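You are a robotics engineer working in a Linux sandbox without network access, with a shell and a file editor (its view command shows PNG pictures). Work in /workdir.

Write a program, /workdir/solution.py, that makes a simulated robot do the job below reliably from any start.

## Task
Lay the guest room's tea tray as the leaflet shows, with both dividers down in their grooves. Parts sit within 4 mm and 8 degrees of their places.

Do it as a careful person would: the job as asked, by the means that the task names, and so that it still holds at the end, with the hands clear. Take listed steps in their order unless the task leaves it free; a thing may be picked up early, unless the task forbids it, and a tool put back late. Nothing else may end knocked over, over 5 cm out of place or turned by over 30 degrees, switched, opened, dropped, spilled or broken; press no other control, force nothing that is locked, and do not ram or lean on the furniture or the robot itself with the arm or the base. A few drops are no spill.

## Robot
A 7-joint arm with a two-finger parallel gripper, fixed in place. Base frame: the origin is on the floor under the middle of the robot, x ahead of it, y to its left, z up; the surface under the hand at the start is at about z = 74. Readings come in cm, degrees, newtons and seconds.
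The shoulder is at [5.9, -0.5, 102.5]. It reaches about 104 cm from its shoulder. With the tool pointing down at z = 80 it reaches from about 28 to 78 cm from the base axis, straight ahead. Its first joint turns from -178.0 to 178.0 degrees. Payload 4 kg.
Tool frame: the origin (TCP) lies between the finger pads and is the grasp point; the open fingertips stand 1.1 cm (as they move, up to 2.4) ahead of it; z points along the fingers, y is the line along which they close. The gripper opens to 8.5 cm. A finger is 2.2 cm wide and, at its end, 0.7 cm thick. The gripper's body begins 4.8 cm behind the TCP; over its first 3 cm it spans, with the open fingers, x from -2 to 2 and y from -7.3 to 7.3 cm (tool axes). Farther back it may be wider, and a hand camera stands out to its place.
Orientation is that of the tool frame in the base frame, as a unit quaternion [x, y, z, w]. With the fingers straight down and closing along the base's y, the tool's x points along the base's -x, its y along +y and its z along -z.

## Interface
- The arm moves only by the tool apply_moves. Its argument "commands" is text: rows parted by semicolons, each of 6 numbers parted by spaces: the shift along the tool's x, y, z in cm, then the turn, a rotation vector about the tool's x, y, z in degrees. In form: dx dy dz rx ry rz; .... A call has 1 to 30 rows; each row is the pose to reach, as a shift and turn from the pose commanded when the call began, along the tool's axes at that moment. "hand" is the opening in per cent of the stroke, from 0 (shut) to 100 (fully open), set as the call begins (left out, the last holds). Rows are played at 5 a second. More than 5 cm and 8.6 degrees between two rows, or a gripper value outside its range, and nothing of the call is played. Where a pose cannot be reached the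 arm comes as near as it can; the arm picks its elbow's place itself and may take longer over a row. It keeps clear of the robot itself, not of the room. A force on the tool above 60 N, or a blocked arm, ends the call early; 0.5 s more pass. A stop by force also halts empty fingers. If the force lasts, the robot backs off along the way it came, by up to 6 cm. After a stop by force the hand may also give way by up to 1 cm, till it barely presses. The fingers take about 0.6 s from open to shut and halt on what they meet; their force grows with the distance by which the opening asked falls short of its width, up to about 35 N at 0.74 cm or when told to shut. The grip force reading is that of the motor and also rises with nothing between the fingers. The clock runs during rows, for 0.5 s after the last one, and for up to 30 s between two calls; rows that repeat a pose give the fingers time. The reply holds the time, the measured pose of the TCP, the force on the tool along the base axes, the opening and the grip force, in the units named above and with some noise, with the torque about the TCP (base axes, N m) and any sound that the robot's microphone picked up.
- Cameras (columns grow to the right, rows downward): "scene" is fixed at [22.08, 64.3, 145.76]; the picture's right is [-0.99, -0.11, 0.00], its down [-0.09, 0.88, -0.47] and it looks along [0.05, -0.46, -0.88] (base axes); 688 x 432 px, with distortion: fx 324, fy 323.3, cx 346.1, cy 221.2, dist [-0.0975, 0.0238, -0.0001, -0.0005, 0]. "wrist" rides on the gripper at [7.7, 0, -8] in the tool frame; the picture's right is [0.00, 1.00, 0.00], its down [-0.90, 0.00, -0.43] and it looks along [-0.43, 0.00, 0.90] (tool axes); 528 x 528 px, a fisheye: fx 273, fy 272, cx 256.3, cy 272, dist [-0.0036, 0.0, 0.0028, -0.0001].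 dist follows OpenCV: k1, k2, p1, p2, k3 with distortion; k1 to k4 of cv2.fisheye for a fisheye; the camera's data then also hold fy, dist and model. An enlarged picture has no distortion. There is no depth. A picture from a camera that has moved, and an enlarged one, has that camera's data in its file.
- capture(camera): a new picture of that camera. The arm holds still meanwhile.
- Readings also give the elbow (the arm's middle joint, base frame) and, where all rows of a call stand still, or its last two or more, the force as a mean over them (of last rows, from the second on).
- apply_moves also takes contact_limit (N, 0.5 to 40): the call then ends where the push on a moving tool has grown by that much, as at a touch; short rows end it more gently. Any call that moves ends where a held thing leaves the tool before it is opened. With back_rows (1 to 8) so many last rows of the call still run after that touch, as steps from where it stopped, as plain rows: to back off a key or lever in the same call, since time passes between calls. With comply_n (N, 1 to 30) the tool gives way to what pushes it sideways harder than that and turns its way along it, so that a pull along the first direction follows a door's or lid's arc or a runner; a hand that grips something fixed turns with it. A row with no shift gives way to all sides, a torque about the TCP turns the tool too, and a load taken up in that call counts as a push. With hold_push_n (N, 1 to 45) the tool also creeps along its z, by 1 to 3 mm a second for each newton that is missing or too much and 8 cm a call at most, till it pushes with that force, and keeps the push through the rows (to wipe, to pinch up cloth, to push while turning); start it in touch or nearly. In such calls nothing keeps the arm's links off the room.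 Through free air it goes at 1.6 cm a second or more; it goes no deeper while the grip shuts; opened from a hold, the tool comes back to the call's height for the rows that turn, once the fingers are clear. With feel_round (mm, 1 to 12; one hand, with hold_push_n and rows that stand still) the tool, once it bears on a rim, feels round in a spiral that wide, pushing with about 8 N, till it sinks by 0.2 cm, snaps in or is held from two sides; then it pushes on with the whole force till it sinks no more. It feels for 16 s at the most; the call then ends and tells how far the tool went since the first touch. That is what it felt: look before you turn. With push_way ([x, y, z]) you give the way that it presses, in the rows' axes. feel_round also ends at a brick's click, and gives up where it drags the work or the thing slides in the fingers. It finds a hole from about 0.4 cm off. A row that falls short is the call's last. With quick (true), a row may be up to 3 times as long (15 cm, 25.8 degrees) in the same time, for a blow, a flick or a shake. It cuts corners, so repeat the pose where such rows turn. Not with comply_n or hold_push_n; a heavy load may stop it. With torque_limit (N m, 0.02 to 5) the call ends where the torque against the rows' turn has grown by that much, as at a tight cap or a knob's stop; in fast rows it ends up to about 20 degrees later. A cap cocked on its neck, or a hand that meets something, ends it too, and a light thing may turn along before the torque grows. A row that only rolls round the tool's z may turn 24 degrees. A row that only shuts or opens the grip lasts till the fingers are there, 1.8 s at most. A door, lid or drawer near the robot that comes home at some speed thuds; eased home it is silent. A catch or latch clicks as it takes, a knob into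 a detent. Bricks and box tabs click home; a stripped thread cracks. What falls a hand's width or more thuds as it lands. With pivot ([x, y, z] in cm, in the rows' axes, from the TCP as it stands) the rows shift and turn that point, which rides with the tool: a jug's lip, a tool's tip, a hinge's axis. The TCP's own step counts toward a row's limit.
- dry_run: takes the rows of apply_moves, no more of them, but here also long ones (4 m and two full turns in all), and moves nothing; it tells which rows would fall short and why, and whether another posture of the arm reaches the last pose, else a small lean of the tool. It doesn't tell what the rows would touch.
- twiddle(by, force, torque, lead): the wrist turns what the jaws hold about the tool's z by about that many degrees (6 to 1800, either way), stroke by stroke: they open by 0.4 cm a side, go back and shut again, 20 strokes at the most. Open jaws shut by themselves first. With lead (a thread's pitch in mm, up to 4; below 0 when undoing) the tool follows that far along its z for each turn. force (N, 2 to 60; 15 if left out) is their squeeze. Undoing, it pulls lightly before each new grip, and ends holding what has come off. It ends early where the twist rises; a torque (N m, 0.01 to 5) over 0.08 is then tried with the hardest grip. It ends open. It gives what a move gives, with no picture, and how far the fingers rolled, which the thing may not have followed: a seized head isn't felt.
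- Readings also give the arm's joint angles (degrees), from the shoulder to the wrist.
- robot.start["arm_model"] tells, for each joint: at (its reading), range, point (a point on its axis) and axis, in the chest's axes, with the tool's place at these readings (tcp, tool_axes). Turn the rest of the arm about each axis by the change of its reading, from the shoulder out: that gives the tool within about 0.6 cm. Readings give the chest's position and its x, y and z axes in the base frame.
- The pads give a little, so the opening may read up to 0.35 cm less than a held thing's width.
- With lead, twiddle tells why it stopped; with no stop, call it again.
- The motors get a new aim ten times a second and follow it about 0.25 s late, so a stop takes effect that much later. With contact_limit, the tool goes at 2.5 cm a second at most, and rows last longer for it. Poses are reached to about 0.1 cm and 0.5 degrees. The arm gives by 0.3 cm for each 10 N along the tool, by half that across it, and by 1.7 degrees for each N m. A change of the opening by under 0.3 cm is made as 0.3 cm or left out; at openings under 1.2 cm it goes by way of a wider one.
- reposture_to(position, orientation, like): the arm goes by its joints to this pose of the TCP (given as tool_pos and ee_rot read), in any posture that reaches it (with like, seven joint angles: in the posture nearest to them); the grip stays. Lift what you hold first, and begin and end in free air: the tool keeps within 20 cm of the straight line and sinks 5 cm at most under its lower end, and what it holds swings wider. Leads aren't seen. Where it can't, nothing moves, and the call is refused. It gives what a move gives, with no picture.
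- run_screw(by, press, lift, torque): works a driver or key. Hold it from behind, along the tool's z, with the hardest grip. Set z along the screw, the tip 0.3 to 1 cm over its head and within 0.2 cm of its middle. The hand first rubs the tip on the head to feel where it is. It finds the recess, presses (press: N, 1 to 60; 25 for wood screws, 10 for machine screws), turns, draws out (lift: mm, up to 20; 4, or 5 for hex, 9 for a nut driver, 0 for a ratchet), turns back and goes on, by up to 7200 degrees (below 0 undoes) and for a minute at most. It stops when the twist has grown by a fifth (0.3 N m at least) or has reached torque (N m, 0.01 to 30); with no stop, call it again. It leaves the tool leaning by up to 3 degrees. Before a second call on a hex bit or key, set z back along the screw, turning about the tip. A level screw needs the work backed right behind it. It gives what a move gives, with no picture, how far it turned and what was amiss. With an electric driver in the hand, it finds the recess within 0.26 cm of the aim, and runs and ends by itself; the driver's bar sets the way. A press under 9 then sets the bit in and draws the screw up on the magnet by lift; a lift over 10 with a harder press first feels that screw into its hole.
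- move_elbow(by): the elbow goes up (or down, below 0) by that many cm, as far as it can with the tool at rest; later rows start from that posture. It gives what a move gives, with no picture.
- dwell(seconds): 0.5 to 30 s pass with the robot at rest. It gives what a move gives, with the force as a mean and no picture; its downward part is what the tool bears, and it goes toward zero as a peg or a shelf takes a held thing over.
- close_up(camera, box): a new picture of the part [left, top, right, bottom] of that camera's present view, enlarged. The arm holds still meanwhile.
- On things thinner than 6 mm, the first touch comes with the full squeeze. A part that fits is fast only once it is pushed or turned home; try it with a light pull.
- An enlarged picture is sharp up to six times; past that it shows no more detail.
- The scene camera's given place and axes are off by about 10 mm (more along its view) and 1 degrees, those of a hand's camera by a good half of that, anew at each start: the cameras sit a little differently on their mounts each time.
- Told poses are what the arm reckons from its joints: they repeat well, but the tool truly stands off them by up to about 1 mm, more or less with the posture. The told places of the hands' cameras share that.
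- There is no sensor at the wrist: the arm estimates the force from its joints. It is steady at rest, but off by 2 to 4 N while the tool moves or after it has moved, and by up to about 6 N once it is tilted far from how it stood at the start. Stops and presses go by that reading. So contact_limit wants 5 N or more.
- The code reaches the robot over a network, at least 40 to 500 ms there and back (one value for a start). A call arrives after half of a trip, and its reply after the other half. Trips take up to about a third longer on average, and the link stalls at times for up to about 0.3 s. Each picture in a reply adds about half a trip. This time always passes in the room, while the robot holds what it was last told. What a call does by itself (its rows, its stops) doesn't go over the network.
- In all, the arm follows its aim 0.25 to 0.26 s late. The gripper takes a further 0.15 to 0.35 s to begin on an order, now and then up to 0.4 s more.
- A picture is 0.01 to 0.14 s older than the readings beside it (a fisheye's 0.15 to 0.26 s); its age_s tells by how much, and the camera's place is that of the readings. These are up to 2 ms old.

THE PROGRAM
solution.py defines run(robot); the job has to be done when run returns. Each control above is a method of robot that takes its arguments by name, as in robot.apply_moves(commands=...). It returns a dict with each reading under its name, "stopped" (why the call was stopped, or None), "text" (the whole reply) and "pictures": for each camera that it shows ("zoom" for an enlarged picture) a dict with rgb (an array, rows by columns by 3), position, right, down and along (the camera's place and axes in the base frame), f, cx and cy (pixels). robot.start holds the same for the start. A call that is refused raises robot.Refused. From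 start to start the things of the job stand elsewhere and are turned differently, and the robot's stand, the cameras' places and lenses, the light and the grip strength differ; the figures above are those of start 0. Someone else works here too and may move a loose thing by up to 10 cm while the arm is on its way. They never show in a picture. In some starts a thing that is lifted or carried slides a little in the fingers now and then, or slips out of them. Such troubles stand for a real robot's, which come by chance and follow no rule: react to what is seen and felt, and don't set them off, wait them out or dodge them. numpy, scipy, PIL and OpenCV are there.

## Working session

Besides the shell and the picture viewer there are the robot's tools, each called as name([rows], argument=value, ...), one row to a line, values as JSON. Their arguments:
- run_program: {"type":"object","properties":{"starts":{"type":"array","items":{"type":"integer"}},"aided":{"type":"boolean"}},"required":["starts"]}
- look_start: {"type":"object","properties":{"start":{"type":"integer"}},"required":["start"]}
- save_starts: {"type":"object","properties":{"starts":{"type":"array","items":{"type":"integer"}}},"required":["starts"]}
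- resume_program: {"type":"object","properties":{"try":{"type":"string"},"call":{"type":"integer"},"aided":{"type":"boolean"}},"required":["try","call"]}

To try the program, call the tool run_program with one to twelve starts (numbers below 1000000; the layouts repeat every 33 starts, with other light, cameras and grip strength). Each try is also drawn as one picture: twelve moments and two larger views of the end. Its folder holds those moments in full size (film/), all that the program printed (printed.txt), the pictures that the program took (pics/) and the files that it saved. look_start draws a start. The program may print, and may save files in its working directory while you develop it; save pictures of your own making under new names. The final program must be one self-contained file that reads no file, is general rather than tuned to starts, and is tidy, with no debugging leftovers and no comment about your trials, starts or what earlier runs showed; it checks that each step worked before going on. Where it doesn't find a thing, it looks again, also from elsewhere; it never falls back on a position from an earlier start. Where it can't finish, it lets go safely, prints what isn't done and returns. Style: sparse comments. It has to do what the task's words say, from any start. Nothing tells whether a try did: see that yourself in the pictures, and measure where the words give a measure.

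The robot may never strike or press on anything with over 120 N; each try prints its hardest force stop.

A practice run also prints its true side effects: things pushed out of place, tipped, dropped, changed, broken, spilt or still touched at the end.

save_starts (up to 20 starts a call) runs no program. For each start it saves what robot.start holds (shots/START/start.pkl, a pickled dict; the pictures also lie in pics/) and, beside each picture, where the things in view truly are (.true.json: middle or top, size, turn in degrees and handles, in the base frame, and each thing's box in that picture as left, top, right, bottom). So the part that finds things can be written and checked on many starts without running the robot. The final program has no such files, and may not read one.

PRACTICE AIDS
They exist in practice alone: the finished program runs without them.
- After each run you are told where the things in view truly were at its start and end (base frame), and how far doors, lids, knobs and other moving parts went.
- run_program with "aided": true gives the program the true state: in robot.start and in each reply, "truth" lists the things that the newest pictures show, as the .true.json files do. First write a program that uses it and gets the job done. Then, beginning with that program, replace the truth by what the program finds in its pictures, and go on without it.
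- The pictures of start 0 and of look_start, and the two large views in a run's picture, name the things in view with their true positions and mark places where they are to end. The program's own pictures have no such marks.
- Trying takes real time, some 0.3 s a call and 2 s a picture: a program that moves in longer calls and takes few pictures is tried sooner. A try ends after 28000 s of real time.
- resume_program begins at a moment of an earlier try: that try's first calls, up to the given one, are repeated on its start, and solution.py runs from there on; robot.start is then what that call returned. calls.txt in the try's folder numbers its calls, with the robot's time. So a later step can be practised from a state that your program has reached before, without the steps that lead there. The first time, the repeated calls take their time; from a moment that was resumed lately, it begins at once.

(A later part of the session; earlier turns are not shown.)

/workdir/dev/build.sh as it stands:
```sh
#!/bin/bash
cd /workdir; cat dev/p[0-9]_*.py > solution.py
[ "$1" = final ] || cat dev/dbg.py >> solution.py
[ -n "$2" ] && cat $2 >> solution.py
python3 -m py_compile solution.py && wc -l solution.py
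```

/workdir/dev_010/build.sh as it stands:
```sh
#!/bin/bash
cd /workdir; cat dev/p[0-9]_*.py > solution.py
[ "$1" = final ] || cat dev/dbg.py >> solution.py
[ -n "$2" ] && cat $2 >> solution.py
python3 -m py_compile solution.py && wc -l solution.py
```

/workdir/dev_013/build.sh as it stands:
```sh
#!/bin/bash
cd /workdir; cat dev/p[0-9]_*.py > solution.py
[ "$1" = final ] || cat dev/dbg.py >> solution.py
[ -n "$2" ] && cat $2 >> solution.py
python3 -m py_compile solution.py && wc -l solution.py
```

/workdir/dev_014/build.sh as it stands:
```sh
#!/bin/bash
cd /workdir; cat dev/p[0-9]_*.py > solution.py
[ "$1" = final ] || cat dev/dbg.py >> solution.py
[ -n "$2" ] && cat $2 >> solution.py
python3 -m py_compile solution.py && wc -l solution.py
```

```bash
cd /workdir; cat dev/p5*.py
```

```text
# ---------------------------------------------------------------- what is known of the room

TABLE = 74.
TOP = TABLE + Board.size[2]
TRAY_SHAPE, BOARD, RACK, DIVIDER, POT, BISCUIT, CUP = Tray(), Board(), Rack(), Divider(), Pot(), Biscuit(), Cup()
TEA, COFFEE, SUGAR = Carton('tea carton', GREEN), Carton('coffee carton', BROWN), Carton('sugar carton', YELLOW)


def resting(shape, R, point, floor):
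    return pose([*point[:2], floor - (shape.hull @ R[2]).min()], R)


class Slot:
    """A part's place in the tray's frame. Depth is how far it sinks below the rim around it."""

    def __init__(self, name, shape, x, y, floor, rim, heading=0):
        self.name, self.shape, self.depth = name, shape, rim - floor
        self.pose = resting(shape, rot('z', heading), (x, y), floor)

    def holds(self, T):
        off = T[:3, 3] - self.pose[:3, 3]
        play = .4 if self.shape is DIVIDER else .26
        return norm(off[:2]) < play and abs(off[2]) < .33 and offset(self.shape, T, self.pose)[1] < 4.5


# In the leaflet's order.
SLOTS = [Slot('left divider', DIVIDER, -2.6, 5.8, 2, 5), Slot('right divider', DIVIDER, 2.6, 5.8, 2, 5),
         Slot('tea carton', TEA, -5.2, 5.8, 2, 7), Slot('coffee carton', COFFEE, 0, 5.8, 2, 7),
         Slot('sugar carton', SUGAR, 5.2, 5.8, 2, 7),
         Slot('left milk pot', POT, -12.4, 5.8, .8, 1.5), Slot('right milk pot', POT, 12.4, 5.8, .8, 1.5),
         Slot('left biscuit carton', BISCUIT, -2.4, -5, 1, 1.5, 90),
         Slot('right biscuit carton', BISCUIT, 2.4, -5, 1, 1.5, 90),
         Slot('left cup', CUP, -9.8, -4.8, 1.1, 1.5, 180), Slot('right cup', CUP, 9.8, -4.8, 1.1, 1.5)]


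class Part:
    """Its pose is None while it is held or lost. Views are the close pictures of it as it lies."""

    def __init__(self, shape):
        self.shape, self.pose, self.last_seen, self.slot, self.views = shape, None, None, None, []

    def lose(self, point=None):
        self.last_seen = self.pose[:3, 3] if point is None else point
        self.pose, self.slot, self.views = None, None, []


class Room:
    def __init__(self):
        self.tray = self.board = self.rack = None
        self.parts = [Part(slot.shape) for slot in SLOTS]

    def floors(self):
        floors = [Solid((0, 0, TABLE - 5), (400, 400, 10))]
        for shape, T in ((BOARD, self.board), (TRAY_SHAPE, self.tray), (RACK, self.rack)):
            floors += placed(shape.solids[:2], T) if T is not None else []
        return floors

    def part_solids(self, but=None):
        return [s for p in self.parts if p is not but and p.pose is not None for s in placed(p.shape.solids, p.pose)]

    def things(self, but=None):
        """What stands up from the floors. The space behind the board is left to the leaflet."""
        if self.board is None:
            return []
        leaflet = Solid((-4, 0, 0), (50, 10, 32)).at(pose((0, 31, 10.5), rot('x', -30)))
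        return placed(TRAY_SHAPE.solids[2:], self.tray) + [leaflet.at(self.board)] + self.part_solids(but)

    def hiding(self, point, but=None):
        return near(self.floors()[2:] + placed(TRAY_SHAPE.solids[2:], self.tray) + self.part_solids(but), point, 13)

    def floors_at(self, point, doubt=1.2):
        """The heights on which a thing at about this point may lie."""
        around = np.vstack([NONE, doubt * circle(1, 1)]) + point * [1, 1, 0]
        tops = [(s.pose[2, 3] + s.half[2], s) for s in self.floors()]
        return set(np.max([np.where(s.distance(around + top * UP) < .01, top, 0) for top, s in tops], 0))

    def goal(self, slot):
        return self.tray @ slot.pose

    def seats(self, shape):
        """The grooves and wells that take a thing of this shape."""
        rack = [self.rack @ pose((x, 0, 3.1)) for x in (-1.8, 1.8) if self.rack is not None and shape is DIVIDER]
        return rack + [self.goal(slot) for slot in SLOTS if type(slot.shape) is type(shape)]

    def known(self):
        things = [(TRAY_SHAPE, self.tray), (RACK, self.rack)] + [(part.shape, part.pose) for part in self.parts]
        return [(shape, T) for shape, T in things if T is not None]

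    def on_tray(self, part):
        return (np.abs(apply(inv(self.tray), part.pose[:3, 3])) < np.array(TRAY_SHAPE.size) / 2)[:2].all()

    def loose(self, shape):
        return [p for p in self.parts if p.shape is shape and p.slot is None and p.pose is not None]

    def loose_near(self, part):
        """The part itself and its loose neighbours, the nearest first."""
        apart = {p: norm((p.pose - part.pose)[:2, 3]) for p in self.parts if p.slot is None and p.pose is not None}
        return sorted((p for p in apart if apart[p] < 13), key=apart.get)

    def missing(self):
        return [slot for slot in SLOTS if all(part.slot is not slot for part in self.parts)]

    def free_spots(self, shoulder, but):
        """The emptiest places on the board that are easy to reach."""
        spots = apply(self.board, grid(spread(-33, 33, 2), spread(-11, 11, 2), [1.]))
        room = np.min([solid.distance(spots) for solid in self.floors()[2:] + self.things(but)], 0)
        score = np.minimum(room, 11) - .12 * np.abs(norm((spots - shoulder)[:, :2]) - 52)
        return peaks(np.where(room > 5, score + 10, 0), spots, 2, 20)


class Eyes:
    """Finds the tray and the parts with the hand's camera, and keeps the room up to date."""

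    def __init__(self, arm, room, planner):
        self.arm, self.room, self.planner = arm, room, planner
        self.refuted = []

    def view(self, centre, side, height, radius, ahead=1., lean=0):
        """Looks at a point from above, with the camera turned by side from straight outward."""
        for lean in range(lean, 50, 4):
            R = rot('z', self.arm.bearing(centre)) @ rot('y', -lean) @ rot('z', side) @ DOWN
            goal = pose(centre - R @ [ahead, 0, height], R)
            if self.arm.reaches(goal, REACH - 2):
                break
        self.arm.untangle()
        self.arm.follow(self.planner.route(goal))
        return self.look(centre, radius)

    def look(self, centre, radius):
        view = self.arm.look(centre, radius)
        if self.room.board is None:
            view.balance()
        else:
            points = apply(self.room.board, grid(spread(-38, 38, 1.5), spread(-16, 16, 1.5), [0.]))
            view.balance(points[view.shows(points, self.room.floors()[2:] + self.room.things())])
        return view

    def sides(self):
        """Two sides to look from, the nearer first."""
        first = 90 if self.arm.reading['joint angles'][6] > 0 else -90
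        return first, -first

    def spot_tray(self, view, centre):
        for hint in tray_hints(view, centre):
            start = sweep([view], TRAY_SHAPE, pose(hint), 360, [])[0]
            T = fit_pose([view], TRAY_SHAPE, start, (), (1.5, 1.2, 1, .7, .5, .4), (2, 2, 2, .1, .1, 5))
            if edge_support([view], TRAY_SHAPE, T)[0] > .45:
                return pose([*T[:2, 3], TOP], rot('z', turn_of(T[:3, :3])[2]))
        return None

    def tray_guesses(self):
        here = self.arm.pose[:3, 3] * [1, 1, 0] + TOP * UP
        yield self.spot_tray(self.look(apply(self.arm.pose, (4, 0, 30)), 45), here)
        for swing in (0, 30, -30, 60, -60, 90, -90):
            centre = self.arm.shoulder * [1, 1, 0] + rot('z', self.arm.bearing(here) + swing) @ [52, 0, TOP]
            yield self.spot_tray(self.view(centre, 90, 36, 36, 6), centre)

    def set_up(self):
        """Finds the tray, calibrates the camera on it, and finds the board, the rack and the parts."""
        room = self.room
        for guess in self.tray_guesses():
            if guess is None:
                continue
            views = [self.view(apply(guess, UP), side, height, 15, ahead, lean) for side, height, ahead, lean
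                     in ((135, 24, 5, 0), (45, 15, 3, 0), (0, 24, 5, 20), (-45, 20, 7, 0), (-135, 16, 4, 0))]
            mount, tray = calibrate(views, TRAY_SHAPE, guess)
            if edge_support(views, TRAY_SHAPE, tray)[0] > .5:
                break
        else:
            raise Trouble('the tray was not found')
        self.arm.mount, room.tray, room.board = mount, tray, tray @ pose((0, -2.5, 0))
        wide = self.overview(-90)
        self.arm.mount, room.tray = calibrate(views + wide, TRAY_SHAPE, tray)
        room.board = fit_pose(wide, BOARD, room.board, room.floors()[2:], (3, 2, 1.2, .7, .4), (3, 3, .01, .01, .01, 3))
        self.search_all(wide)

    def overview(self, side):
        centres = list(apply(self.room.board, [(x, 0, 2) for x in (-31, 0, 31)]))
        if norm(centres[0] - self.arm.pose[:3, 3]) > norm(centres[2] - self.arm.pose[:3, 3]):
            centres.reverse()
        return [self.view(centre, side, 27, 22, 2) for centre in centres]

    def lost(self):
        return [part for part in self.room.parts if part.pose is None]

    def search_all(self, views):
        """Searches the whole board, from more sides while something is missing."""
        centre = self.room.board[:3, 3]
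        for side in (None, 90, 0):
            if side is not None:
                views = views + self.overview(side)
            if self.room.rack is None:
                self.room.rack = self.search(RACK, views, centre, 45)
            for part in self.lost():
                part.pose = self.search(part.shape, views, centre, 54)
            if not self.lost():
                break

    def find_lost(self, needed):
        """Looks for newly lost parts where they were last seen, then everywhere; so too for a needed shape."""
        fresh = [part for part in self.lost() if part.last_seen is not None]
        for part in fresh:
            centre, part.last_seen, first = part.last_seen, None, self.sides()[0]
            ground = np.array([*centre[:2], TOP + 2])
            views = [self.view(ground, side, max(21, centre[2] - TOP + 9), 17, -1) for side in (1.3 * first, 0, -1.3 * first)]
            self.follow_tray(views)
            if part.shape is DIVIDER:
                self.follow_rack(views, centre)
            part.pose = self.search(part.shape, views, centre, 17)
            part.views = views if part.pose is not None else []
        if any(part.pose is None for part in fresh) or not self.room.loose(needed):
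            views = self.overview(-90)
            self.follow_tray(views)
            self.search_all(views)

    def likely(self, points):
        """How likely a part that is looked for lies at each point."""
        points = points * [1, 1, 0] + (TOP + .5) * UP
        floors = self.room.floors()
        weight = np.clip(1 - floors[1].distance(points) / 20, 0, 1)
        for solid in floors[2:]:
            weight *= np.where(solid.distance(points) < 1.5, .5, 1)
        for solid in self.room.part_solids():
            weight *= solid.distance(points * [1, 1, 0] + solid.pose[2, 3] * UP) > .5
        return weight

    def search(self, shape, views, centre, radius):
        """The pose of a thing of this shape that is not yet accounted for, or None."""
        best, found = .55, None
        for showing, guesses in self.guesses(shape, views, centre, radius):
            for T in guesses:
                hiding = self.room.hiding(T[:3, 3])
                T = self.settle(shape, showing, T, hiding)
                score = self.credit(shape, showing, T, hiding)
                if score > best:
                    best, found = score, true_to_handle(showing, shape, T, hiding)
            if best > 1.19:
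                break
        return found

    def credit(self, shape, views, T, hiding):
        """How well the views bear out a pose; nothing where a thing could not lie so."""
        room = self.room
        edges, colours = edge_support(views, shape, T, hiding)[0], colour_support(views, shape, T, hiding)
        score = edges + .5 * min(colours, .7)
        if score < .9 or colours < .25 or clearance(T[None, :3, 3], room.part_solids()) < .3:
            return 0
        hull = apply(T, shape.hull)
        if clearance(hull, room.floors() + room.things()) > .9 or clearance(hull, room.floors()[:4]) < -.9:
            return 0
        mimics_rack = shape is DIVIDER and abs(T[2, 0]) > .9 and clearance(T[None, :3, 3], room.floors()[4:]) < .8
        refuted = sum(other is shape and np.dot(offset(shape, T, wrong), (12, 1)) < 15 for other, wrong in self.refuted)
        return score - .25 * (mimics_rack + refuted)

    def guesses(self, shape, views, centre, radius):
        """Batches of poses worth a closer look, with the views that show them: seated, level, then tumbled."""
        room = self.room
        lifts = (0, .7, 1.4, 2.1, 2.8) if shape is DIVIDER else [0]
        yield views, [raised(seat, lift) for seat in room.seats(shape) for lift in lifts]
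        for view in views:
            view.discount(room.known())
        places = hints(views, shape, np.array([*centre[:2], TOP]), radius, self.likely)
        for (R, span), hint in itertools.product(shape.rests, places):
            showing = [view for view in views if view.shows(hint[None])[0]]
            for floor in room.floors_at(hint, 2) if showing else ():
                yield showing, sweep(showing, shape, resting(shape, R, hint, floor), span, room.hiding(hint))
        for hint in places[:2] + [centre] + places[2:4] if shape is not RACK else ():
            showing = [view for view in views if view.shows(hint[None])[0]]
            if len(showing) > 1:
                half = max(hint[2] - TOP, 9) / 2
                middle = np.array([*hint[:2], TOP + half])
                solids = room.floors()[:2] + room.hiding(middle)
                yield showing, tumble(showing, shape, middle, np.array([3.5, 3.5, half]), solids)

    def settle(self, shape, views, start, hiding):
        """Fits a thing that lies about. Where it sits in a seat or lies level, it is set exactly so."""
        T = fit_pose(views, shape, start, hiding, (.6, .5, .4, .3, .2, .15), (1, 1, .4, 7, 7, 10))
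        starts = [(resting(shape, nudged(T, np.r_[NONE, np.degrees(np.cross(T[:3, :3] @ R[2], UP))])[:3, :3], T[:3, 3], floor),
                   (1, 1, .01, .01, .01, 10))
                  for R in shape.levels for floor in self.room.floors_at(T[:3, 3], .8) if T[2, :3] @ R[2] > .99]
        if shape is DIVIDER:
            starts += [(seat @ pose(R=R), (.05, .05, .02, .2, .2, .3)) for seat in self.room.seats(shape) for R in shape.alike]
        best = edge_support(views, shape, T, hiding)[0] - .05, T
        for level, spreads in starts:
            if norm(level[:3, 3] - T[:3, 3]) < 1.1 and norm(turn_of(level[:3, :3] @ T[:3, :3].T)) < 9:
                level = fit_pose(views, shape, level, hiding, (.4, .3, .2, .15), spreads)
                best = max(best, (edge_support(views, shape, level, hiding)[0], level), key=lambda fit: fit[0])
        return best[1]

    def refit(self, part, view, keep=True):
        """Renews a part's pose with one more view. The part is lost where that view does not confirm it."""
        hiding = self.room.hiding(part.pose[:3, 3], part)
        views = part.views + [view]
        T = true_to_handle(views, part.shape, self.settle(part.shape, views, part.pose, hiding), hiding)
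        support, count = edge_support([view], part.shape, T, hiding)
        if support < .5 * count / (count + 5):
            self.refuted.append((part.shape, part.pose))
            part.lose()
        else:
            part.pose, part.views = T, (part.views + [view] * keep)[-4:]
        return part.pose is not None

    def check_around(self, wanted):
        """Makes sure that the wanted part, the loose parts near it and the tray still lie where they were."""
        view = self.view(wanted.pose[:3, 3], self.sides()[0], 21, 17)
        self.follow_tray([view])
        lost = self.lost()
        for part in self.room.parts:
            if part.pose is not None and part.slot is None:
                points = apply(part.pose, part.shape.hull)
                if view.shows(points, self.room.hiding(part.pose[:3, 3], part)).mean() > .75:
                    self.refit(part, view, part is wanted)
        if self.lost() != lost:
            raise Trouble('something has been moved')

    def follow_rack(self, views, centre):
        """Finds the rack again if the views show that it is no longer where it was."""
        room, before = self.room, self.room.rack
        if before is not None and any(view.shows(before[None, :3, 3])[0] for view in views):
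            if colour_support(views, RACK, before, room.part_solids()) < .55:
                room.rack = None
                found = self.search(RACK, views, centre, 17)
                room.rack = before if found is None else found

    def tray_in(self, views, hiding=(), reaches=(.4, .3, .2, .15)):
        """The tray's pose as these views show it, or None where they show that it is not there."""
        hiding = self.room.part_solids() + list(hiding)
        T = fit_pose(views, TRAY_SHAPE, self.room.tray, hiding, reaches, (.3, .3, .01, .01, .01, .4))
        support, count = edge_support(views, TRAY_SHAPE, T, hiding)
        return self.room.tray if count < 25 else T if support > .35 else None

    def follow_tray(self, views):
        """Finds the tray again if the views show that it was moved; the parts on it went along."""
        room = self.room
        tray = self.tray_in(views, reaches=(.8, .5, .3, .2))
        if tray is not None and norm(tray[:3, 3] - room.tray[:3, 3]) < .45:
            return
        views = [self.view(apply(room.tray, UP), side, 28, 26, 3) for side in self.sides()]
        guesses = (self.spot_tray(view, room.tray[:3, 3]) for view in views)
        guess = next((guess for guess in guesses if guess is not None), room.tray)
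        tray = fit_pose(views, TRAY_SHAPE, guess, (), (.8, .5, .3, .2), (1, 1, .01, .01, .01, 3))
        if edge_support(views, TRAY_SHAPE, tray)[0] < .35:
            raise Trouble('the tray was not found again')
        for part in room.parts:
            if part.slot is not None:
                part.pose = tray @ inv(room.tray) @ part.pose
        room.tray = tray

    def inspect(self, part, slot):
        """Measures a part against its slot from two sides, and counts it as laid where it sits well."""
        room, shape, goal = self.room, part.shape, self.room.goal(slot)
        side = np.clip(self.arm.twist(self.arm.pose), -100, 100)
        views = [self.view(goal[:3, 3], s, 14, 8, -2.5) for s in (side, side - np.copysign(110, side))]
        hiding = room.hiding(goal[:3, 3], part)
        goal = min((goal @ pose(R=R) for R in shape.alike), key=lambda T: norm((T - part.pose).ravel()))
        fits, free, level = [], (.3, .3, .3, 5, 5, 5), (.3, .3, .002, .02, .02, 5)
        for start, spreads in ((part.pose, free), (goal, free), (goal, level)):
            T = fit_pose(views, shape, start, hiding, (.5, .4, .3, .2, .15, .1), spreads)
            support, count = edge_support(views, shape, T, hiding)
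            fits.append((support + 6 * (spreads is level) / (count + 5), support, T))
        _, support, T = max(fits, key=lambda fit: fit[0])
        part.pose = true_to_handle(views, shape, T, hiding)
        tray = self.tray_in(views)
        if support > .55 and tray is not None and slot.holds(inv(tray) @ part.pose):
            part.slot = slot
        elif support > .7:
            part.slot, part.views = None, views
        else:
            part.lose()

    def review(self):
        """Looks over the laid tray, and inspects again whatever does not seem to sit as it did."""
        room = self.room
        views = [self.view(apply(room.tray, (x, 0, 4)), side, 19, 13) for x, side in ((-7, 70), (0, 0), (7, -70))]
        self.follow_tray(views)
        tray = self.tray_in(views)
        for part in room.parts:
            if part.slot is not None:
                hiding = room.hiding(part.pose[:3, 3], part)
                T = fit_pose(views, part.shape, part.pose, hiding, (.4, .3, .2, .15), (.3, .3, .05, 1, 1, 5))
                if tray is None or edge_support(views, part.shape, T, hiding)[0] < .45 or not part.slot.holds(inv(tray) @ T):
                    self.inspect(part, part.slot)
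```

```bash
cd /workdir; cat dev/p7*.py; cat dev/dbg.py; cat dev/x4.py
```

```text
# ---------------------------------------------------------------- the job

# A slot that has had its tries in turn waits till the others are done.
TRIES_IN_TURN, TRIES_A_SLOT, TRIES_IN_ALL = 7, 10, 40


class Hands:
    """Picks parts up and sets them down. While one is held, in_hand is its pose in the tool's frame."""

    def __init__(self, arm, room, planner, eyes):
        self.arm, self.room, self.planner, self.eyes = arm, room, planner, eyes
        self.part = self.grasp = self.in_hand = self.as_taken = self.origin = None

    def hover(self, part, grasp, gap):
        """Looks at the part from just over its grasp. Gives whether that grasp still suits."""
        arm, before, goal = self.arm, part.pose, part.pose @ grasp.pose
        arm.grip(grasp.opening(gap))
        above = backed(goal, HOVER)
        if arm.follow(self.planner.route(arm.eased(backed(above, 5))) + [above]) or not arm.is_at(above):
            raise self.planner.failure(goal, f'the hand does not get to the {part.shape.name}')
        if not self.eyes.refit(part, self.eyes.look(part.pose[:3, 3], 7)):
            raise self.planner.failure(goal, f'the {part.shape.name} is no longer there')
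        shift, angle = offset(part.shape, part.pose, before)
        cost = self.planner.cost_at(part.pose @ grasp.pose, grasp, gap, self.room.floors(), self.room.things(part))
        return shift < .8 and angle < 10 and cost < np.inf

    def pick(self, part, grasp, gap):
        arm, goal = self.arm, part.pose @ grasp.pose
        arm.follow([backed(goal, 4.5)])
        arm.follow([goal], .5, contact_limit=7)
        arrived = arm.is_at(goal)
        for squeeze in (.3, .6):
            if arrived and arm.reading['gripper_force'] < part.shape.force:
                arm.grip(grasp.width - squeeze)
        if not arm.squeezes or abs(arm.opening - grasp.width) > .7:
            arm.grip(grasp.opening(gap))
            part.lose()
            raise self.planner.failure(goal, f'the {part.shape.name} was not caught')
        self.in_hand = self.as_taken = inv(arm.pose) @ part.pose
        self.in_hand[1, 3] = inv(grasp.pose)[1, 3]
        self.part, self.grasp, self.origin = part, grasp, part.pose
        part.lose()

    def carry(self, poses, pace, **options):
        stopped = self.arm.follow(poses, pace, **options)
        if not self.arm.squeezes:
            part, self.part = self.part, None
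            part.lose(apply(self.arm.pose @ self.in_hand, NONE))
            self.arm.grip(self.grasp.opening(TIGHT_GAP))
            raise Trouble(f'the {part.shape.name} slipped out')
        return stopped

    def bring(self, goal):
        """Carries the part to a pose in free air."""
        tool = goal @ inv(self.in_hand)
        route = self.planner.route(tool, apply(self.in_hand, self.part.shape.hull))
        if self.carry(route, 2.3) or not self.arm.is_at(tool):
            raise self.planner.failure(tool, 'the arm stopped short with its load')

    def look_in_hand(self):
        """Measures how the part sits in the fingers, where it may have slid or swung. Gives the view."""
        shape, tool = self.part.shape, self.arm.pose
        view = self.eyes.look(apply(tool @ self.in_hand, -UP), 7.5)
        hiding, best = self.room.hiding(tool[:3, 3]), (0, None)
        pads = pose((tip_ahead(self.grasp.width) - 1) * UP)
        between = apply(tool @ pads, grid((-1.1, 0, 1.1), [0], (-1, 0, 1)))
        spreads = (.6, .2, .6, 3, 8, 4) if self.grasp.width > 1 else (.05, .05, .2, .4, 1, .4)
        for swing, slide in itertools.product((0, 10, -10, 22, -22), (0, .7, 1.4, 2.1, 2.8)):
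            start = raised(tool @ pads @ pose(R=rot('y', swing)) @ inv(pads) @ self.in_hand, -slide)
            T = fit_pose([view], shape, start, hiding, (.6, .5, .4, .3, .2, .15, .1), spreads,
                         pose(start[:3, 3], tool[:3, :3]))
            support = edge_support([view], shape, T, hiding)[0] - .04 * bool(swing or slide)
            if support > best[0] and clearance(between, placed(shape.solids, T)) < .3:
                best = support, T
            if best[0] > .8:
                break
        if best[0] < .4:
            raise Trouble(f'the {shape.name} cannot be made out in the fingers')
        # One picture is unsure of the distance; that is set by the part sliding down but never sideways.
        sight, aside = unit(best[1][:3, 3] - view.eye), unit(np.cross(tool[:3, 1], UP))
        drift = (best[1] @ inv(self.as_taken) @ pads - tool @ pads)[:3, 3] @ aside
        back = np.clip(drift * (sight @ aside) / ((sight @ aside) ** 2 + .1), -.4, .4)
        self.in_hand = inv(tool) @ pose(-back * sight) @ best[1]
        return view

    def line_up(self, goal, height, in_tray):
        """Holds the part right over its goal, as the camera sees both. Gives the goal as it was seen."""
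        seen = goal
        for _ in range(4):
            view = self.look_in_hand()
            held = self.arm.pose @ self.in_hand
            if in_tray:
                tray = self.eyes.tray_in([view], placed(self.part.shape.solids, held))
                if tray is None:
                    raise Trouble('the tray is not where it was')
                seen = tray @ inv(self.room.tray) @ goal
            if self.part.shape.is_round:
                seen = seen @ pose(R=rot('z', turn_of(seen[:3, :3].T @ held[:3, :3])[2]))
            shift, angle = offset(self.part.shape, held, raised(seen, height))
            self.carry([raised(seen, height) @ inv(self.in_hand)], .6)
            if shift < .35 and angle < 3:
                break
        return seen

    def lower(self, goal):
        """Lowers the part till it stands or the fingers near a rim. Gives how much of that way was left."""
        tool, shape = goal @ inv(self.in_hand), self.part.shape
        around = near(self.room.floors() + self.room.things(), tool[:3, 3], 7)
        height = min(fall(apply(tool @ inv(self.grasp.pose), self.grasp.tips), shape.sink, around), shape.sink)
        if not self.carry([raised(tool, height + .5)], .35, contact_limit=6):
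            self.carry([raised(tool, height - .08)], .12, contact_limit=6)
        return self.arm.pose[2, 3] - tool[2, 3] - height

    def release(self):
        arm, part = self.arm, self.part
        part.pose, self.part = arm.pose @ self.in_hand, None
        arm.grip(self.grasp.opening(part.shape.slack))
        self.withdraw()

    def withdraw(self):
        arm = self.arm
        arm.follow([backed(arm.pose, 4), arm.eased(backed(arm.pose, 8))], 1.5)

    def put(self, goal, depth, in_tray):
        """Sets the part down at a goal that lies depth below the rim around it. Gives whether it went in."""
        height = SAG + depth + .1
        self.bring(raised(goal, height))
        for aside in (0, 0, .2, -.2):
            seen = self.line_up(goal, height, in_tray)
            if self.lower(seen @ pose(aside * ACROSS)) < .55 or not in_tray:
                self.release()
                return True
            self.carry([raised(seen, height) @ inv(self.in_hand)], 1)
        return False

    def let_go(self):
        """Ends whatever the hand was doing: a held part is set down where it came from."""
        if self.part is None:
            return self.withdraw()
        with contextlib.suppress(Trouble):
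            return self.put(self.origin, self.part.shape.rise - SAG, False)
        if self.part is not None:
            self.arm.follow([raised(self.arm.pose, -15)], .25, contact_limit=6)
            self.release()


class Job:
    def __init__(self, robot):
        self.arm, self.room = Arm(robot), Room()
        self.planner = Planner(self.arm, self.room)
        self.eyes = Eyes(self.arm, self.room, self.planner)
        self.hands = Hands(self.arm, self.room, self.planner, self.eyes)

    def part_for(self, slot):
        """A loose part that is in the way on the tray, or else the one that makes for the shortest ways."""
        room = self.room
        parts = room.loose(slot.shape)
        slots = [slot] + [s for s in room.missing() if s.shape is slot.shape and s is not slot]
        if not parts:
            raise Trouble(f'no {slot.shape.name} was found')
        return min(itertools.permutations(parts), key=lambda order: (not room.on_tray(order[0]), sum(
            norm(p.pose[:3, 3] - room.goal(s)[:3, 3]) ** .9 for p, s in zip(order, slots))))[0]

    def next_move(self, part, slot):
        """The part goes to its slot, or else to where it can be taken better, or else a neighbour makes way.

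        Gives the part to take, its transfer, and whether that ends in the slot.
        """
        plan = self.planner.into(part, part.pose, slot)
        if plan.grasp is not None:
            return part, plan, True
        for other in self.room.loose_near(part):
            plan = self.planner.stopover(other, next(s for s in [slot] + SLOTS if s.shape is other.shape))
            if plan.grasp is not None:
                return other, plan, False
        part.lose()
        raise Trouble(f'the {part.shape.name} cannot be taken where it lies')

    def lay(self, slot):
        eyes, hands = self.eyes, self.hands
        eyes.find_lost(slot.shape)
        part = self.part_for(slot)
        if slot.holds(inv(self.room.tray) @ part.pose):
            eyes.inspect(part, slot)
            if part.slot is slot or part.pose is None:
                return
        eyes.check_around(part)
        for _ in range(3):
            taken, plan, direct = self.next_move(part, slot)
            if hands.hover(taken, plan.grasp, plan.gap):
                break
        else:
            raise Trouble(f'the pictures disagree on the {taken.shape.name}')
        hands.pick(taken, plan.grasp, plan.gap)
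        if not hands.put(plan.goal, slot.depth if direct else 0, direct):
            hands.let_go()
            eyes.review()
            raise Trouble(f'the {taken.shape.name} does not go down')
        if direct:
            eyes.inspect(part, slot)

    def do(self):
        self.eyes.set_up()
        tries, reviewed = collections.Counter(), False
        while sum(tries.values()) < TRIES_IN_ALL:
            slots = [slot for slot in self.room.missing() if tries[slot] < TRIES_A_SLOT]
            slot = min(slots, key=lambda slot: tries[slot] // TRIES_IN_TURN, default=None)
            if slot is None and reviewed:
                break
            tries[slot] += 1
            try:
                self.lay(slot) if slot else self.eyes.review()
                reviewed = slot is None
            except Trouble as trouble:
                print(f'{slot.name if slot else "last look"}: {trouble}')
                self.hands.let_go()


def run(robot):
    job = Job(robot)
    try:
        job.do()
    except Trouble as trouble:
        print(trouble)
    missing = job.room.missing()
    print('Not done: ' + ', '.join(slot.name for slot in missing) if missing else 'The tray is laid.')


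import pickle as _pk, time as _tm, traceback as _tb
_run = run
_CAP = 800
class _Over(BaseException): pass
class _Rec:
    def __init__(s, robot):
        s.r = robot; s.start = robot.start; s.Refused = robot.Refused; s.log = [('start', {}, robot.start)]
    def __getattr__(s, name):
        def f(**kw):
            if _state['job'] and _state['job'].arm.reading['time'] > _CAP: raise _Over()
            r = getattr(s.r, name)(**kw)
            q = dict(r); q['pictures'] = {k: dict(p, rgb=cv2.imencode('.png', p['rgb'], [cv2.IMWRITE_PNG_COMPRESSION, 1])[1]) for k, p in r['pictures'].items()}
            s.log.append((name, kw, q))
            if r.get('stopped'): _p('   STOP', r['stopped'][:60], r.get('ft_force'), r.get('gripper_force'), r.get('opening'))
            if 'heard' in r.get('text', ''): _p('   SOUND', [l for l in r['text'].split(chr(10)) if 'heard' in l])
            return r
        return f
_state = {'job': None, 'rec': None, 'lines': []}
def _p(*a):
    j = _state['job']
    _state['lines'].append('%3d %5.0f ' % (len(_state['rec'].log) - 1, j.arm.reading['time'] if j else 0) + ' '.join(str(x) for x in a))
def _f(T, ref=None):
    if T is None: return None
    if ref is not None: T = inv(ref) @ T
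    return '[%.2f %.2f %.2f | %.1f %.1f %.1f]' % (*T[:3, 3], *Rotation.from_matrix(T[:3, :3]).as_euler('xyz', degrees=True))
def _wrap(cls, name, after):
    old = getattr(cls, name)
    def new(self, *a, **k):
        t = _tm.process_time(); r = old(self, *a, **k); after(self, r, _tm.process_time() - t, *a); return r
    setattr(cls, name, new)
_es = edge_support
def edge_support(views, shape, T, solids=()):
    r = _es(views, shape, T, solids); _state.setdefault('all', {})[T.tobytes()] = _state[shape.name] = '%.2f/%d' % r; _state['last'] = _state['last ' + shape.name] = (views, shape, T, solids); return r
def _sup(T): return None if T is None else _state['all'].get(T.tobytes())
_wrap(Job, '__init__', lambda s, r, t, *a: _state.update(job=s))
_wrap(Eyes, 'set_up', lambda s, r, t: _p('setup', _f(s.room.tray), 'mount', _f(s.arm.mount), 'board', _f(s.room.board, s.room.tray), 'rack', _f(s.room.rack, s.room.tray)))
_wrap(Eyes, 'search', lambda s, r, t, sh, *a: _p(' search', sh.name, _f(r, s.room.tray), r is not None and '%.2f %.2f' % (_es(a[0], sh, r, s.room.hiding(r[:3, 3]))[0], colour_support(a[0], sh, r, s.room.hiding(r[:3, 3]))), '%.1fs' % t))
_wrap(Eyes, 'refit', lambda s, r, t, p, v, k=None: (k is None or not r) and _p(' refit', p.shape.name, _f(p.pose, s.room.tray), _state[p.shape.name]))
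_wrap(Eyes, 'tray_in', lambda s, r, t, *a: _state.update(traymsg='tray %s %s' % (_f(r, s.room.tray), _state['tray'])) or (r is None and _p(_state['traymsg'])))
_wrap(Eyes, 'inspect', lambda s, r, t, p, sl: _p(' INSPECT', sl.name, 'OK' if p.slot else 'BAD', _f(p.pose, s.room.goal(sl)), _sup(p.pose) or _state[p.shape.name], _state['traymsg']))
def _plan(s, r, t, p, *a):
    if r[1] is None: return _p(' plan none %.1fs' % t)
    A, B = p.pose @ r[1].pose, r[3] @ r[1].pose
    _p(' plan', p.shape.name, 'cost %.0f/%.0f w %.1f gap %.2f' % (r[0], r[1].cost, r[1].width, r[2]), 'lean %.0f %.0f twist %.0f %.0f' % (angle_between(A[:3, 2], -UP), angle_between(B[:3, 2], -UP), s.arm.twist(A), s.arm.twist(B)), 'to', _f(r[3], s.room.tray), '%.1fs' % t)
_wrap(Planner, 'into', lambda s, r, t, p, st, sl: st is p.pose and _plan(s, r, t, p))
_wrap(Planner, 'stopover', _plan)
_wrap(Hands, 'pick', lambda s, r, t, *a: _p(' picked open', s.arm.opening, 'force', s.arm.reading['gripper_force'], 'inhand', _f(s.grasp.pose @ s.in_hand)))
_wrap(Hands, 'look_in_hand', lambda s, r, t: _p(' inhand', _f(s.grasp.pose @ s.in_hand), '%.2f' % _es([r], s.part.shape, s.arm.pose @ s.in_hand, s.room.hiding(s.arm.pose[:3, 3]))[0], 'F', s.arm.reading['gripper_force'], '%.1fs' % t))
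_wrap(Eyes, 'search', lambda s, r, t, sh, *a: _state.setdefault('found', []).append((len(_state['rec'].log) - 1, sh.name, r)))
_wrap(Hands, 'line_up', lambda s, r, t, g, h, i: _p(' lined', _f(s.arm.pose @ s.in_hand, raised(r, h)), _state.get('traymsg')))
_wrap(Hands, 'lower', lambda s, r, t, g, *a: _p(' lowered %.2f' % r, _f(s.arm.pose @ s.in_hand, g), s.arm.reading['ft_force']))
_wrap(Eyes, 'review', lambda s, r, t: _p('review', _state['traymsg']))
_print = print
def print(*a): _p('***', *a)
def run(robot):
    rec = _state['rec'] = _Rec(robot); _state['lines'].clear()
    try: _run(rec)
    except _Over: _p('*** time cap')
    except Exception: _p(_tb.format_exc())
    if type(robot).__name__ != 'Replay':
        _pk.dump(rec.log, open('log.pkl', 'wb')); open('trace.txt', 'w').write('\n'.join(_state['lines']) + '\n')
        _print('\n'.join(l for l in _state['lines'] if '***' in l or 'Traceback' in l or 'BAD' in l)[-700:])
_ut = Arm.untangle
def _untangle(self):
    q = self.reading['joint angles']; was = self.fell_short or q[5] < 0; _ut(self)
    if was: _p(' UNTANGLE', q, self.reading['joint angles'])
Arm.untangle = _untangle


_CAP = 2300
TRIES_IN_ALL = 60
_bring = Hands.bring
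def _dropping(self, goal):
    st = _state.setdefault('drop', {})
    if st.get('rec') is not _state['rec']:
        st.update(rec=_state['rec'], rng=np.random.default_rng(int(abs(self.room.tray[0, 3] * 1e4))), done=[])
    if self.part not in st['done'] and len(st['done']) < 11:
        st['done'].append(self.part)
        if st['rng'].random() < (1 if self.part.shape is DIVIDER else .7):
            route = self.planner.route(goal @ inv(self.in_hand), apply(self.in_hand, self.part.shape.hull))
            dense = [self.arm.pose]
            for G in route:
                last = dense[-1]; step = np.r_[G[:3, 3] - last[:3, 3], turn_of(G[:3, :3] @ last[:3, :3].T)]
                n = int(max(norm(step[:3]) / 2.3, norm(step[3:]) / 8.1)) + 1
                dense += [nudged(last, step * k / n) for k in range(1, n + 1)]
            cut = min(int(st['rng'].integers(3, 13)), len(dense) - 2)
            self.carry(dense[1:cut], 2.31)
            self.arm.follow(dense[cut:cut + 3], 2.31, hand=round(100 * (self.grasp.width + .35) / OPEN, 1))
            _p('*** dropped', self.part.shape.name, cut, _f(self.arm.pose @ self.in_hand, self.room.tray))
            self.carry([self.arm.pose], 1)
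    return _bring(self, goal)
Hands.bring = _dropping
_set_up = Eyes.set_up
def _flipped(self):
    _set_up(self)
    if self.room.parts[2].pose[0, 3] > 55:
        R = rot('z', 45); high = pose(self.arm.shoulder + R @ [45, 0, 2], rot('z', 130) @ DOWN)
        self.arm.follow(self.planner.route(high))
        try:
            self.arm.reading = self.arm.robot.reposture_to(position=high[:3, 3].tolist(), orientation=Rotation.from_matrix(high[:3, :3]).as_quat().tolist(), like=[35, 40, -60, 70, -130, -90, -80])
        except self.arm.robot.Refused as e: _p('*** refused', e)
        _p('*** flipped', self.arm.reading['joint angles']); self.arm.untangle(); _p('*** untangled', self.arm.reading['joint angles'])
Eyes.set_up = _flipped
```

```bash
cd /workdir; bash dev/build.sh final; for s in 35 37 38 39 41 42 45 46; do echo "== $s"; grep -E '\*\*\*|BAD|UNTANGLE|STOP|Traceback' runs/014_start$s/trace.txt | cut -c1-150 | grep -v dropped; done
```

```text
1753 solution.py
== 35
 19    65 *** flipped [15.0, 26.4, -47.1, 81.4, -160.6, -80.4, -112.1]
 21    82  UNTANGLE [15.0, 26.4, -47.1, 81.4, -160.6, -80.4, -112.1] [45.3, 14.5, 0.8, 78.6, -0.2, 86.8, 0.3]
 21    82 *** untangled [45.3, 14.5, 0.8, 78.6, -0.2, 86.8, 0.3]
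 34   103 *** left divider: the divider slipped out
 78   194 *** right divider: the divider slipped out
 94   243    STOP stopped in row 1: the held thing left the tool; the commande [1.5, 1.3, 0.4] 0.1 5.0
 96   247 *** right divider: the divider was not caught
154   372 *** coffee carton: the coffee carton slipped out
192   451 *** sugar carton: the sugar carton slipped out
243   562 *** right milk pot: the milk pot is no longer there
282   639 *** left biscuit carton: the biscuit carton slipped out
340   752 *** left cup: the cup slipped out
380   832 *** right cup: the cup slipped out
413   923 *** The tray is laid.
== 37
 20    68 *** flipped [14.5, 26.6, -47.8, 81.4, -160.6, -80.4, -112.4]
 21    69  UNTANGLE [14.5, 26.6, -47.8, 81.4, -160.6, -80.4, -112.4] [11.2, 21.2, -50.9, 77.3, -163.7, -89.0, -110.4]
 21    69 *** untangled [11.2, 21.2, -50.9, 77.3, -163.7, -89.0, -110.4]
 23    84  UNTANGLE [11.2, 21.2, -50.9, 77.3, -163.7, -89.0, -110.4] [43.8, 14.5, -1.6, 78.9, 0.4, 86.5, 0.1]
 35   107 *** left divider: the divider slipped out
 73   178 *** right divider: the divider slipped out
 82   209 *** right divider: the divider cannot be taken where it lies
 95   253 *** right divider: the divider is no longer there
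117   311    STOP stopped in row 10: the force on the tool changed by as much  [-0.4, 1.3, 4.5] 18.2 5.6
123   318    STOP stopped in row 12: the force on the tool changed by as much  [-1.1, 0.3, 3.2] 18.6 5.6
127   324    STOP stopped in row 11: the force on the tool changed by as much  [-0.3, -0.8, 2.1] 18.1 5.6
131   330    STOP stopped in row 10: the force on the tool changed by as much  [-2.0, 0.2, 3.4] 17.7 5.6
145   363 *** right divider: the divider does not go down
151   378 *** right divider: the divider is no longer there
170   433 *** right divider: the coffee carton slipped out
190   469    STOP stopped in row 5: the force on the tool changed by as much a [0.7, 0.9, 0.3] 6.4 4.55
204   497 *** tea carton: the tea carton slipped out
249   598  INSPECT tea carton BAD [0.30 0.00 0.00 | 0.0 -0.0 0.2] 0.81/346 tray [0.02 -0.02 0.01 | -0.0 0.0 -0.0] 0.85/517
270   635 *** coffee carton: something has been moved
311   720 *** sugar carton: the sugar carton slipped out
352   801 *** left milk pot: the milk pot slipped out
447   977 *** left cup: the cup slipped out
485  1053 *** right cup: the cup slipped out
513  1109 *** right divider: the divider cannot be taken where it lies
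522  1149 *** right divider: the divider cannot be taken where it lies
531  1189 *** right divider: the divider cannot be taken where it lies
538  1201 *** Not done: right divider
== 38
 20    64 *** flipped [15.2, 26.4, -47.0, 81.3, -160.6, -80.5, -112.5]
 21    65  UNTANGLE [15.2, 26.4, -47.0, 81.3, -160.6, -80.5, -112.5] [11.3, 21.0, -50.6, 77.7, -163.7, -88.6, -110.5]
 21    65 *** untangled [11.3, 21.0, -50.6, 77.7, -163.7, -88.6, -110.5]
 23    80  UNTANGLE [11.3, 21.0, -50.6, 77.7, -163.7, -88.6, -110.5] [43.8, 14.7, -1.5, 78.6, 0.2, 86.8, -0.2]
 36   102 *** left divider: the divider slipped out
 59   141    STOP stopped in row 11: the force on the tool changed by as much  [-1.7, 1.7, 0.9] 20.7 5.61
 69   150    STOP stopped in row 11: the force on the tool changed by as much  [-1.3, 0.8, 1.7] 20.9 5.61
 73   155    STOP stopped in row 11: the force on the tool changed by as much  [-0.4, 2.4, 0.1] 20.5 5.61
 77   160    STOP stopped in row 10: the force on the tool changed by as much  [-1.1, 1.2, 0.0] 20.8 5.61
 91   190 *** left divider: the divider does not go down
107   216    STOP stopped in row 10: the force on the tool changed by as much  [-0.7, 1.0, 0.4] 20.4 5.61
111   221    STOP stopped in row 10: the force on the tool changed by as much  [-0.9, -0.9, 0.5] 20.5 5.61
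115   226    STOP stopped in row 10: the force on the tool changed by as much  [-1.2, 2.2, 1.0] 20.7 5.61
119   232    STOP stopped in row 12: the force on the tool changed by as much  [-0.7, 1.1, -0.3] 20.1 5.61
135   263 *** left divider: the divider does not go down
141   271 *** left divider: the divider cannot be taken where it lies
164   315    STOP stopped in row 11: the force on the tool changed by as much  [-0.7, 0.7, 1.2] 20.8 5.61
172   322    STOP stopped in row 10: the force on the tool changed by as much  [-0.1, 2.0, -0.1] 20.4 5.61
176   327    STOP stopped in row 10: the force on the tool changed by as much  [-1.4, 1.3, -0.4] 21.0 5.61
180   332    STOP stopped in row 10: the force on the tool changed by as much  [0.0, 0.8, 2.2] 20.6 5.61
194   362 *** left divider: the divider does not go down
200   371 *** left divider: the divider cannot be taken where it lies
227   418    STOP stopped in row 10: the force on the tool changed by as much  [-0.4, 1.1, 2.2] 20.7 5.61
235   425    STOP stopped in row 11: the force on the tool changed by as much  [-0.2, 1.3, 0.0] 20.5 5.61
243   432    STOP stopped in row 11: the force on the tool changed by as much  [-0.4, 2.0, 0.4] 20.4 5.61
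251   440    STOP stopped in row 11: the force on the tool changed by as much  [-0.1, 1.4, 0.4] 20.9 5.61
265   470 *** left divider: the divider does not go down
281   496    STOP stopped in row 10: the force on the tool changed by as much  [-0.6, 2.0, 0.4] 20.8 5.61
285   501    STOP stopped in row 10: the force on the tool changed by as much  [-1.2, 1.7, 0.7] 20.7 5.61
289   506    STOP stopped in row 10: the force on the tool changed by as much  [-0.8, 2.3, 1.1] 20.7 5.61
293   511    STOP stopped in row 11: the force on the tool changed by as much  [-1.3, 0.2, 0.0] 20.6 5.61
307   541 *** right divider: the divider does not go down
321   566    STOP stopped in row 10: the force on the tool changed by as much  [-0.1, 2.9, -0.1] 20.7 5.61
325   571    STOP stopped in row 11: the force on the tool changed by as much  [-1.0, 1.2, -0.3] 20.5 5.61
329   576    STOP stopped in row 11: the force on the tool changed by as much  [-0.8, 2.2, -1.0] 20.8 5.61
333   581    STOP stopped in row 11: the force on the tool changed by as much  [-0.9, 1.6, -0.1] 20.9 5.61
347   611 *** right divider: the divider does not go down
363   637    STOP stopped in row 10: the force on the tool changed by as much  [-2.0, 0.6, 0.9] 20.2 5.61
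367   642    STOP stopped in row 10: the force on the tool changed by as much  [-1.4, 2.0, 0.2] 20.9 5.61
371   648    STOP stopped in row 10: the force on the tool changed by as much  [-1.8, 2.0, 1.3] 20.5 5.61
375   652    STOP stopped in row 10: the force on the tool changed by as much  [-1.2, 1.9, 0.3] 20.6 5.61
389   682 *** right divider: the divider does not go down
497   898 *** left milk pot: the milk pot slipped out
509   922 *** left milk pot: the milk pot is no longer there
568  1025 *** left biscuit carton: the biscuit carton slipped out
606  1090 *** right biscuit carton: the biscuit carton slipped out
645  1161 *** left cup: the cup slipped out
705  1280 *** left divider: the divider slipped out
738  1358 *** The tray is laid.
== 39
 19    69 *** flipped [14.7, 26.9, -47.9, 81.0, -160.3, -80.9, -112.6]
 21    85  UNTANGLE [14.7, 26.9, -47.9, 81.0, -160.3, -80.9, -112.6] [45.2, 14.5, 0.6, 78.8, -0.2, 86.6, 0.3]
 21    85 *** untangled [45.2, 14.5, 0.6, 78.8, -0.2, 86.6, 0.3]
 33   102 *** left divider: the divider slipped out
 56   153    STOP stopped in row 10: the force on the tool changed by as much  [1.8, 2.7, 1.8] 18.7 5.59
 60   158    STOP stopped in row 10: the force on the tool changed by as much  [2.9, 1.0, 1.9] 19.3 5.59
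 64   163    STOP stopped in row 10: the force on the tool changed by as much  [4.3, 0.9, 0.4] 19.1 5.59
 68   168    STOP stopped in row 10: the force on the tool changed by as much  [3.7, 0.8, 1.3] 18.2 5.59
 82   197 *** left divider: the divider does not go down
 94   219 *** left divider: the divider was not caught
115   264    STOP stopped in row 12: the force on the tool changed by as much  [1.8, 2.0, 0.9] 18.5 5.59
125   273    STOP stopped in row 10: the force on the tool changed by as much  [2.9, 0.0, 2.0] 19.2 5.59
135   282    STOP stopped in row 12: the force on the tool changed by as much  [3.9, 1.9, 0.5] 18.8 5.59
139   288    STOP stopped in row 11: the force on the tool changed by as much  [2.5, 0.8, 1.4] 18.4 5.59
153   317 *** left divider: the divider does not go down
188   375 *** left divider: the divider slipped out
209   432    STOP stopped in row 10: the force on the tool changed by as much  [0.5, -2.6, 2.8] 19.0 5.59
219   440    STOP stopped in row 10: the force on the tool changed by as much  [-1.8, -2.5, 2.4] 18.9 5.59
223   445    STOP stopped in row 10: the force on the tool changed by as much  [-0.2, -2.9, 1.5] 19.1 5.59
233   454    STOP stopped in row 10: the force on the tool changed by as much  [0.4, -3.5, 2.1] 18.7 5.59
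247   481 *** left divider: the divider does not go down
258   502 *** right divider: the divider was not caught
283   564    STOP stopped in row 10: the force on the tool changed by as much  [-0.8, -2.3, 2.7] 18.7 5.59
289   570    STOP stopped in row 10: the force on the tool changed by as much  [0.7, -2.2, 2.6] 18.5 5.59
299   579    STOP stopped in row 9: the force on the tool changed by as much a [-1.2, -1.8, 2.8] 18.5 5.59
307   587    STOP stopped in row 11: the force on the tool changed by as much  [-1.1, -2.2, 0.9] 18.7 5.59
321   616 *** right divider: the divider does not go down
353   675 *** tea carton: the tea carton slipped out
442   864 *** sugar carton: the sugar carton slipped out
469   924  INSPECT sugar carton BAD [0.30 0.06 0.00 | 0.0 0.0 -179.0] 0.89/285 tray [-0.00 -0.02 0.01 | 0.0 -0.0 -0.2] 0.85/464
500   975 *** left milk pot: the milk pot slipped out
538  1042 *** right milk pot: the milk pot slipped out
576  1116 *** left biscuit carton: the biscuit carton slipped out
620  1196 *** right biscuit carton: the biscuit carton slipped out
658  1266 *** left cup: the cup slipped out
730  1410 *** The tray is laid.
== 41
 19    64 *** refused it found no way there; nothing moved
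 19    64 *** flipped [59.2, 20.4, 21.2, 82.6, -7.4, 78.7, 92.3]
 19    64 *** untangled [59.2, 20.4, 21.2, 82.6, -7.4, 78.7, 92.3]
 32    92 *** left divider: the divider slipped out
 72   193 *** right divider: the divider slipped out
 94   258    STOP stopped in row 10: the force on the tool changed by as much  [-0.6, -2.5, 2.2] 20.0 5.61
 98   264    STOP stopped in row 10: the force on the tool changed by as much  [-0.6, -1.7, 1.5] 19.4 5.61
102   270    STOP stopped in row 9: the force on the tool changed by as much a [-0.4, 0.2, 2.6] 19.9 5.61
106   276    STOP stopped in row 10: the force on the tool changed by as much  [-0.9, -0.3, 1.2] 20.1 5.61
120   308 *** right divider: the divider does not go down
130   332 *** right divider: the divider was not caught
172   440 *** tea carton: the tea carton slipped out
229   568 *** sugar carton: the sugar carton slipped out
308   757 *** right milk pot: the milk pot slipped out
347   840 *** left biscuit carton: the biscuit carton slipped out
385   924 *** right biscuit carton: the biscuit carton slipped out
444  1050 *** right cup: the cup slipped out
479  1135 *** The tray is laid.
== 42
 19    69 *** flipped [14.9, 26.7, -47.7, 81.1, -160.3, -80.9, -112.8]
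 21    86  UNTANGLE [14.9, 26.7, -47.7, 81.1, -160.3, -80.9, -112.8] [45.7, 14.4, 1.3, 78.8, -0.4, 86.5, 0.3]
 21    86 *** untangled [45.7, 14.4, 1.3, 78.8, -0.4, 86.5, 0.3]
 33   107 *** left divider: the divider slipped out
 71   188 *** right divider: the divider slipped out
132   319 *** tea carton: the tea carton slipped out
170   397 *** coffee carton: the coffee carton slipped out
246   556 *** right milk pot: the milk pot slipped out
284   625 *** left biscuit carton: the biscuit carton slipped out
342   741 *** left cup: the cup slipped out
395   884 *** right cup: the cup slipped out
443   992 *** The tray is laid.
== 45
 29    63 *** left divider: the divider slipped out
 63   135 *** left divider: the divider slipped out
105   227 *** right divider: the milk pot slipped out
144   305 *** tea carton: the tea carton slipped out
182   378 *** coffee carton: the coffee carton slipped out
239   492 *** left milk pot: the milk pot slipped out
296   602 *** left biscuit carton: the biscuit carton slipped out
334   676 *** right biscuit carton: the biscuit carton slipped out
372   747 *** left cup: the cup slipped out
410   827 *** right cup: the cup slipped out
595  1262 *** Not done: right cup
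== 46
 19    70 *** flipped [14.2, 26.8, -48.6, 81.4, -159.8, -80.5, -112.7]
 21    88  UNTANGLE [14.2, 26.8, -48.6, 81.4, -159.8, -80.5, -112.7] [43.6, 14.6, -1.4, 78.7, 0.1, 86.6, -0.1]
 21    88 *** untangled [43.6, 14.6, -1.4, 78.7, 0.1, 86.6, -0.1]
 33   111 *** left divider: the divider slipped out
 71   194 *** right divider: the divider slipped out
109   283 *** tea carton: the tea carton slipped out
153   390 *** tea carton: the tea carton is no longer there
212   575  INSPECT tea carton BAD None 0.69/281 tray [0.01 -0.03 0.00 | -0.0 0.0 0.0] 0.83/475
230   632 *** coffee carton: the coffee carton slipped out
284   756 *** sugar carton: the sugar carton slipped out
341   886 *** right milk pot: the milk pot slipped out
379   969 *** left biscuit carton: the biscuit carton slipped out
417  1056 *** right biscuit carton: the biscuit carton slipped out
455  1138 *** left cup: the cup slipped out
543  1350 *** The tray is laid.
```

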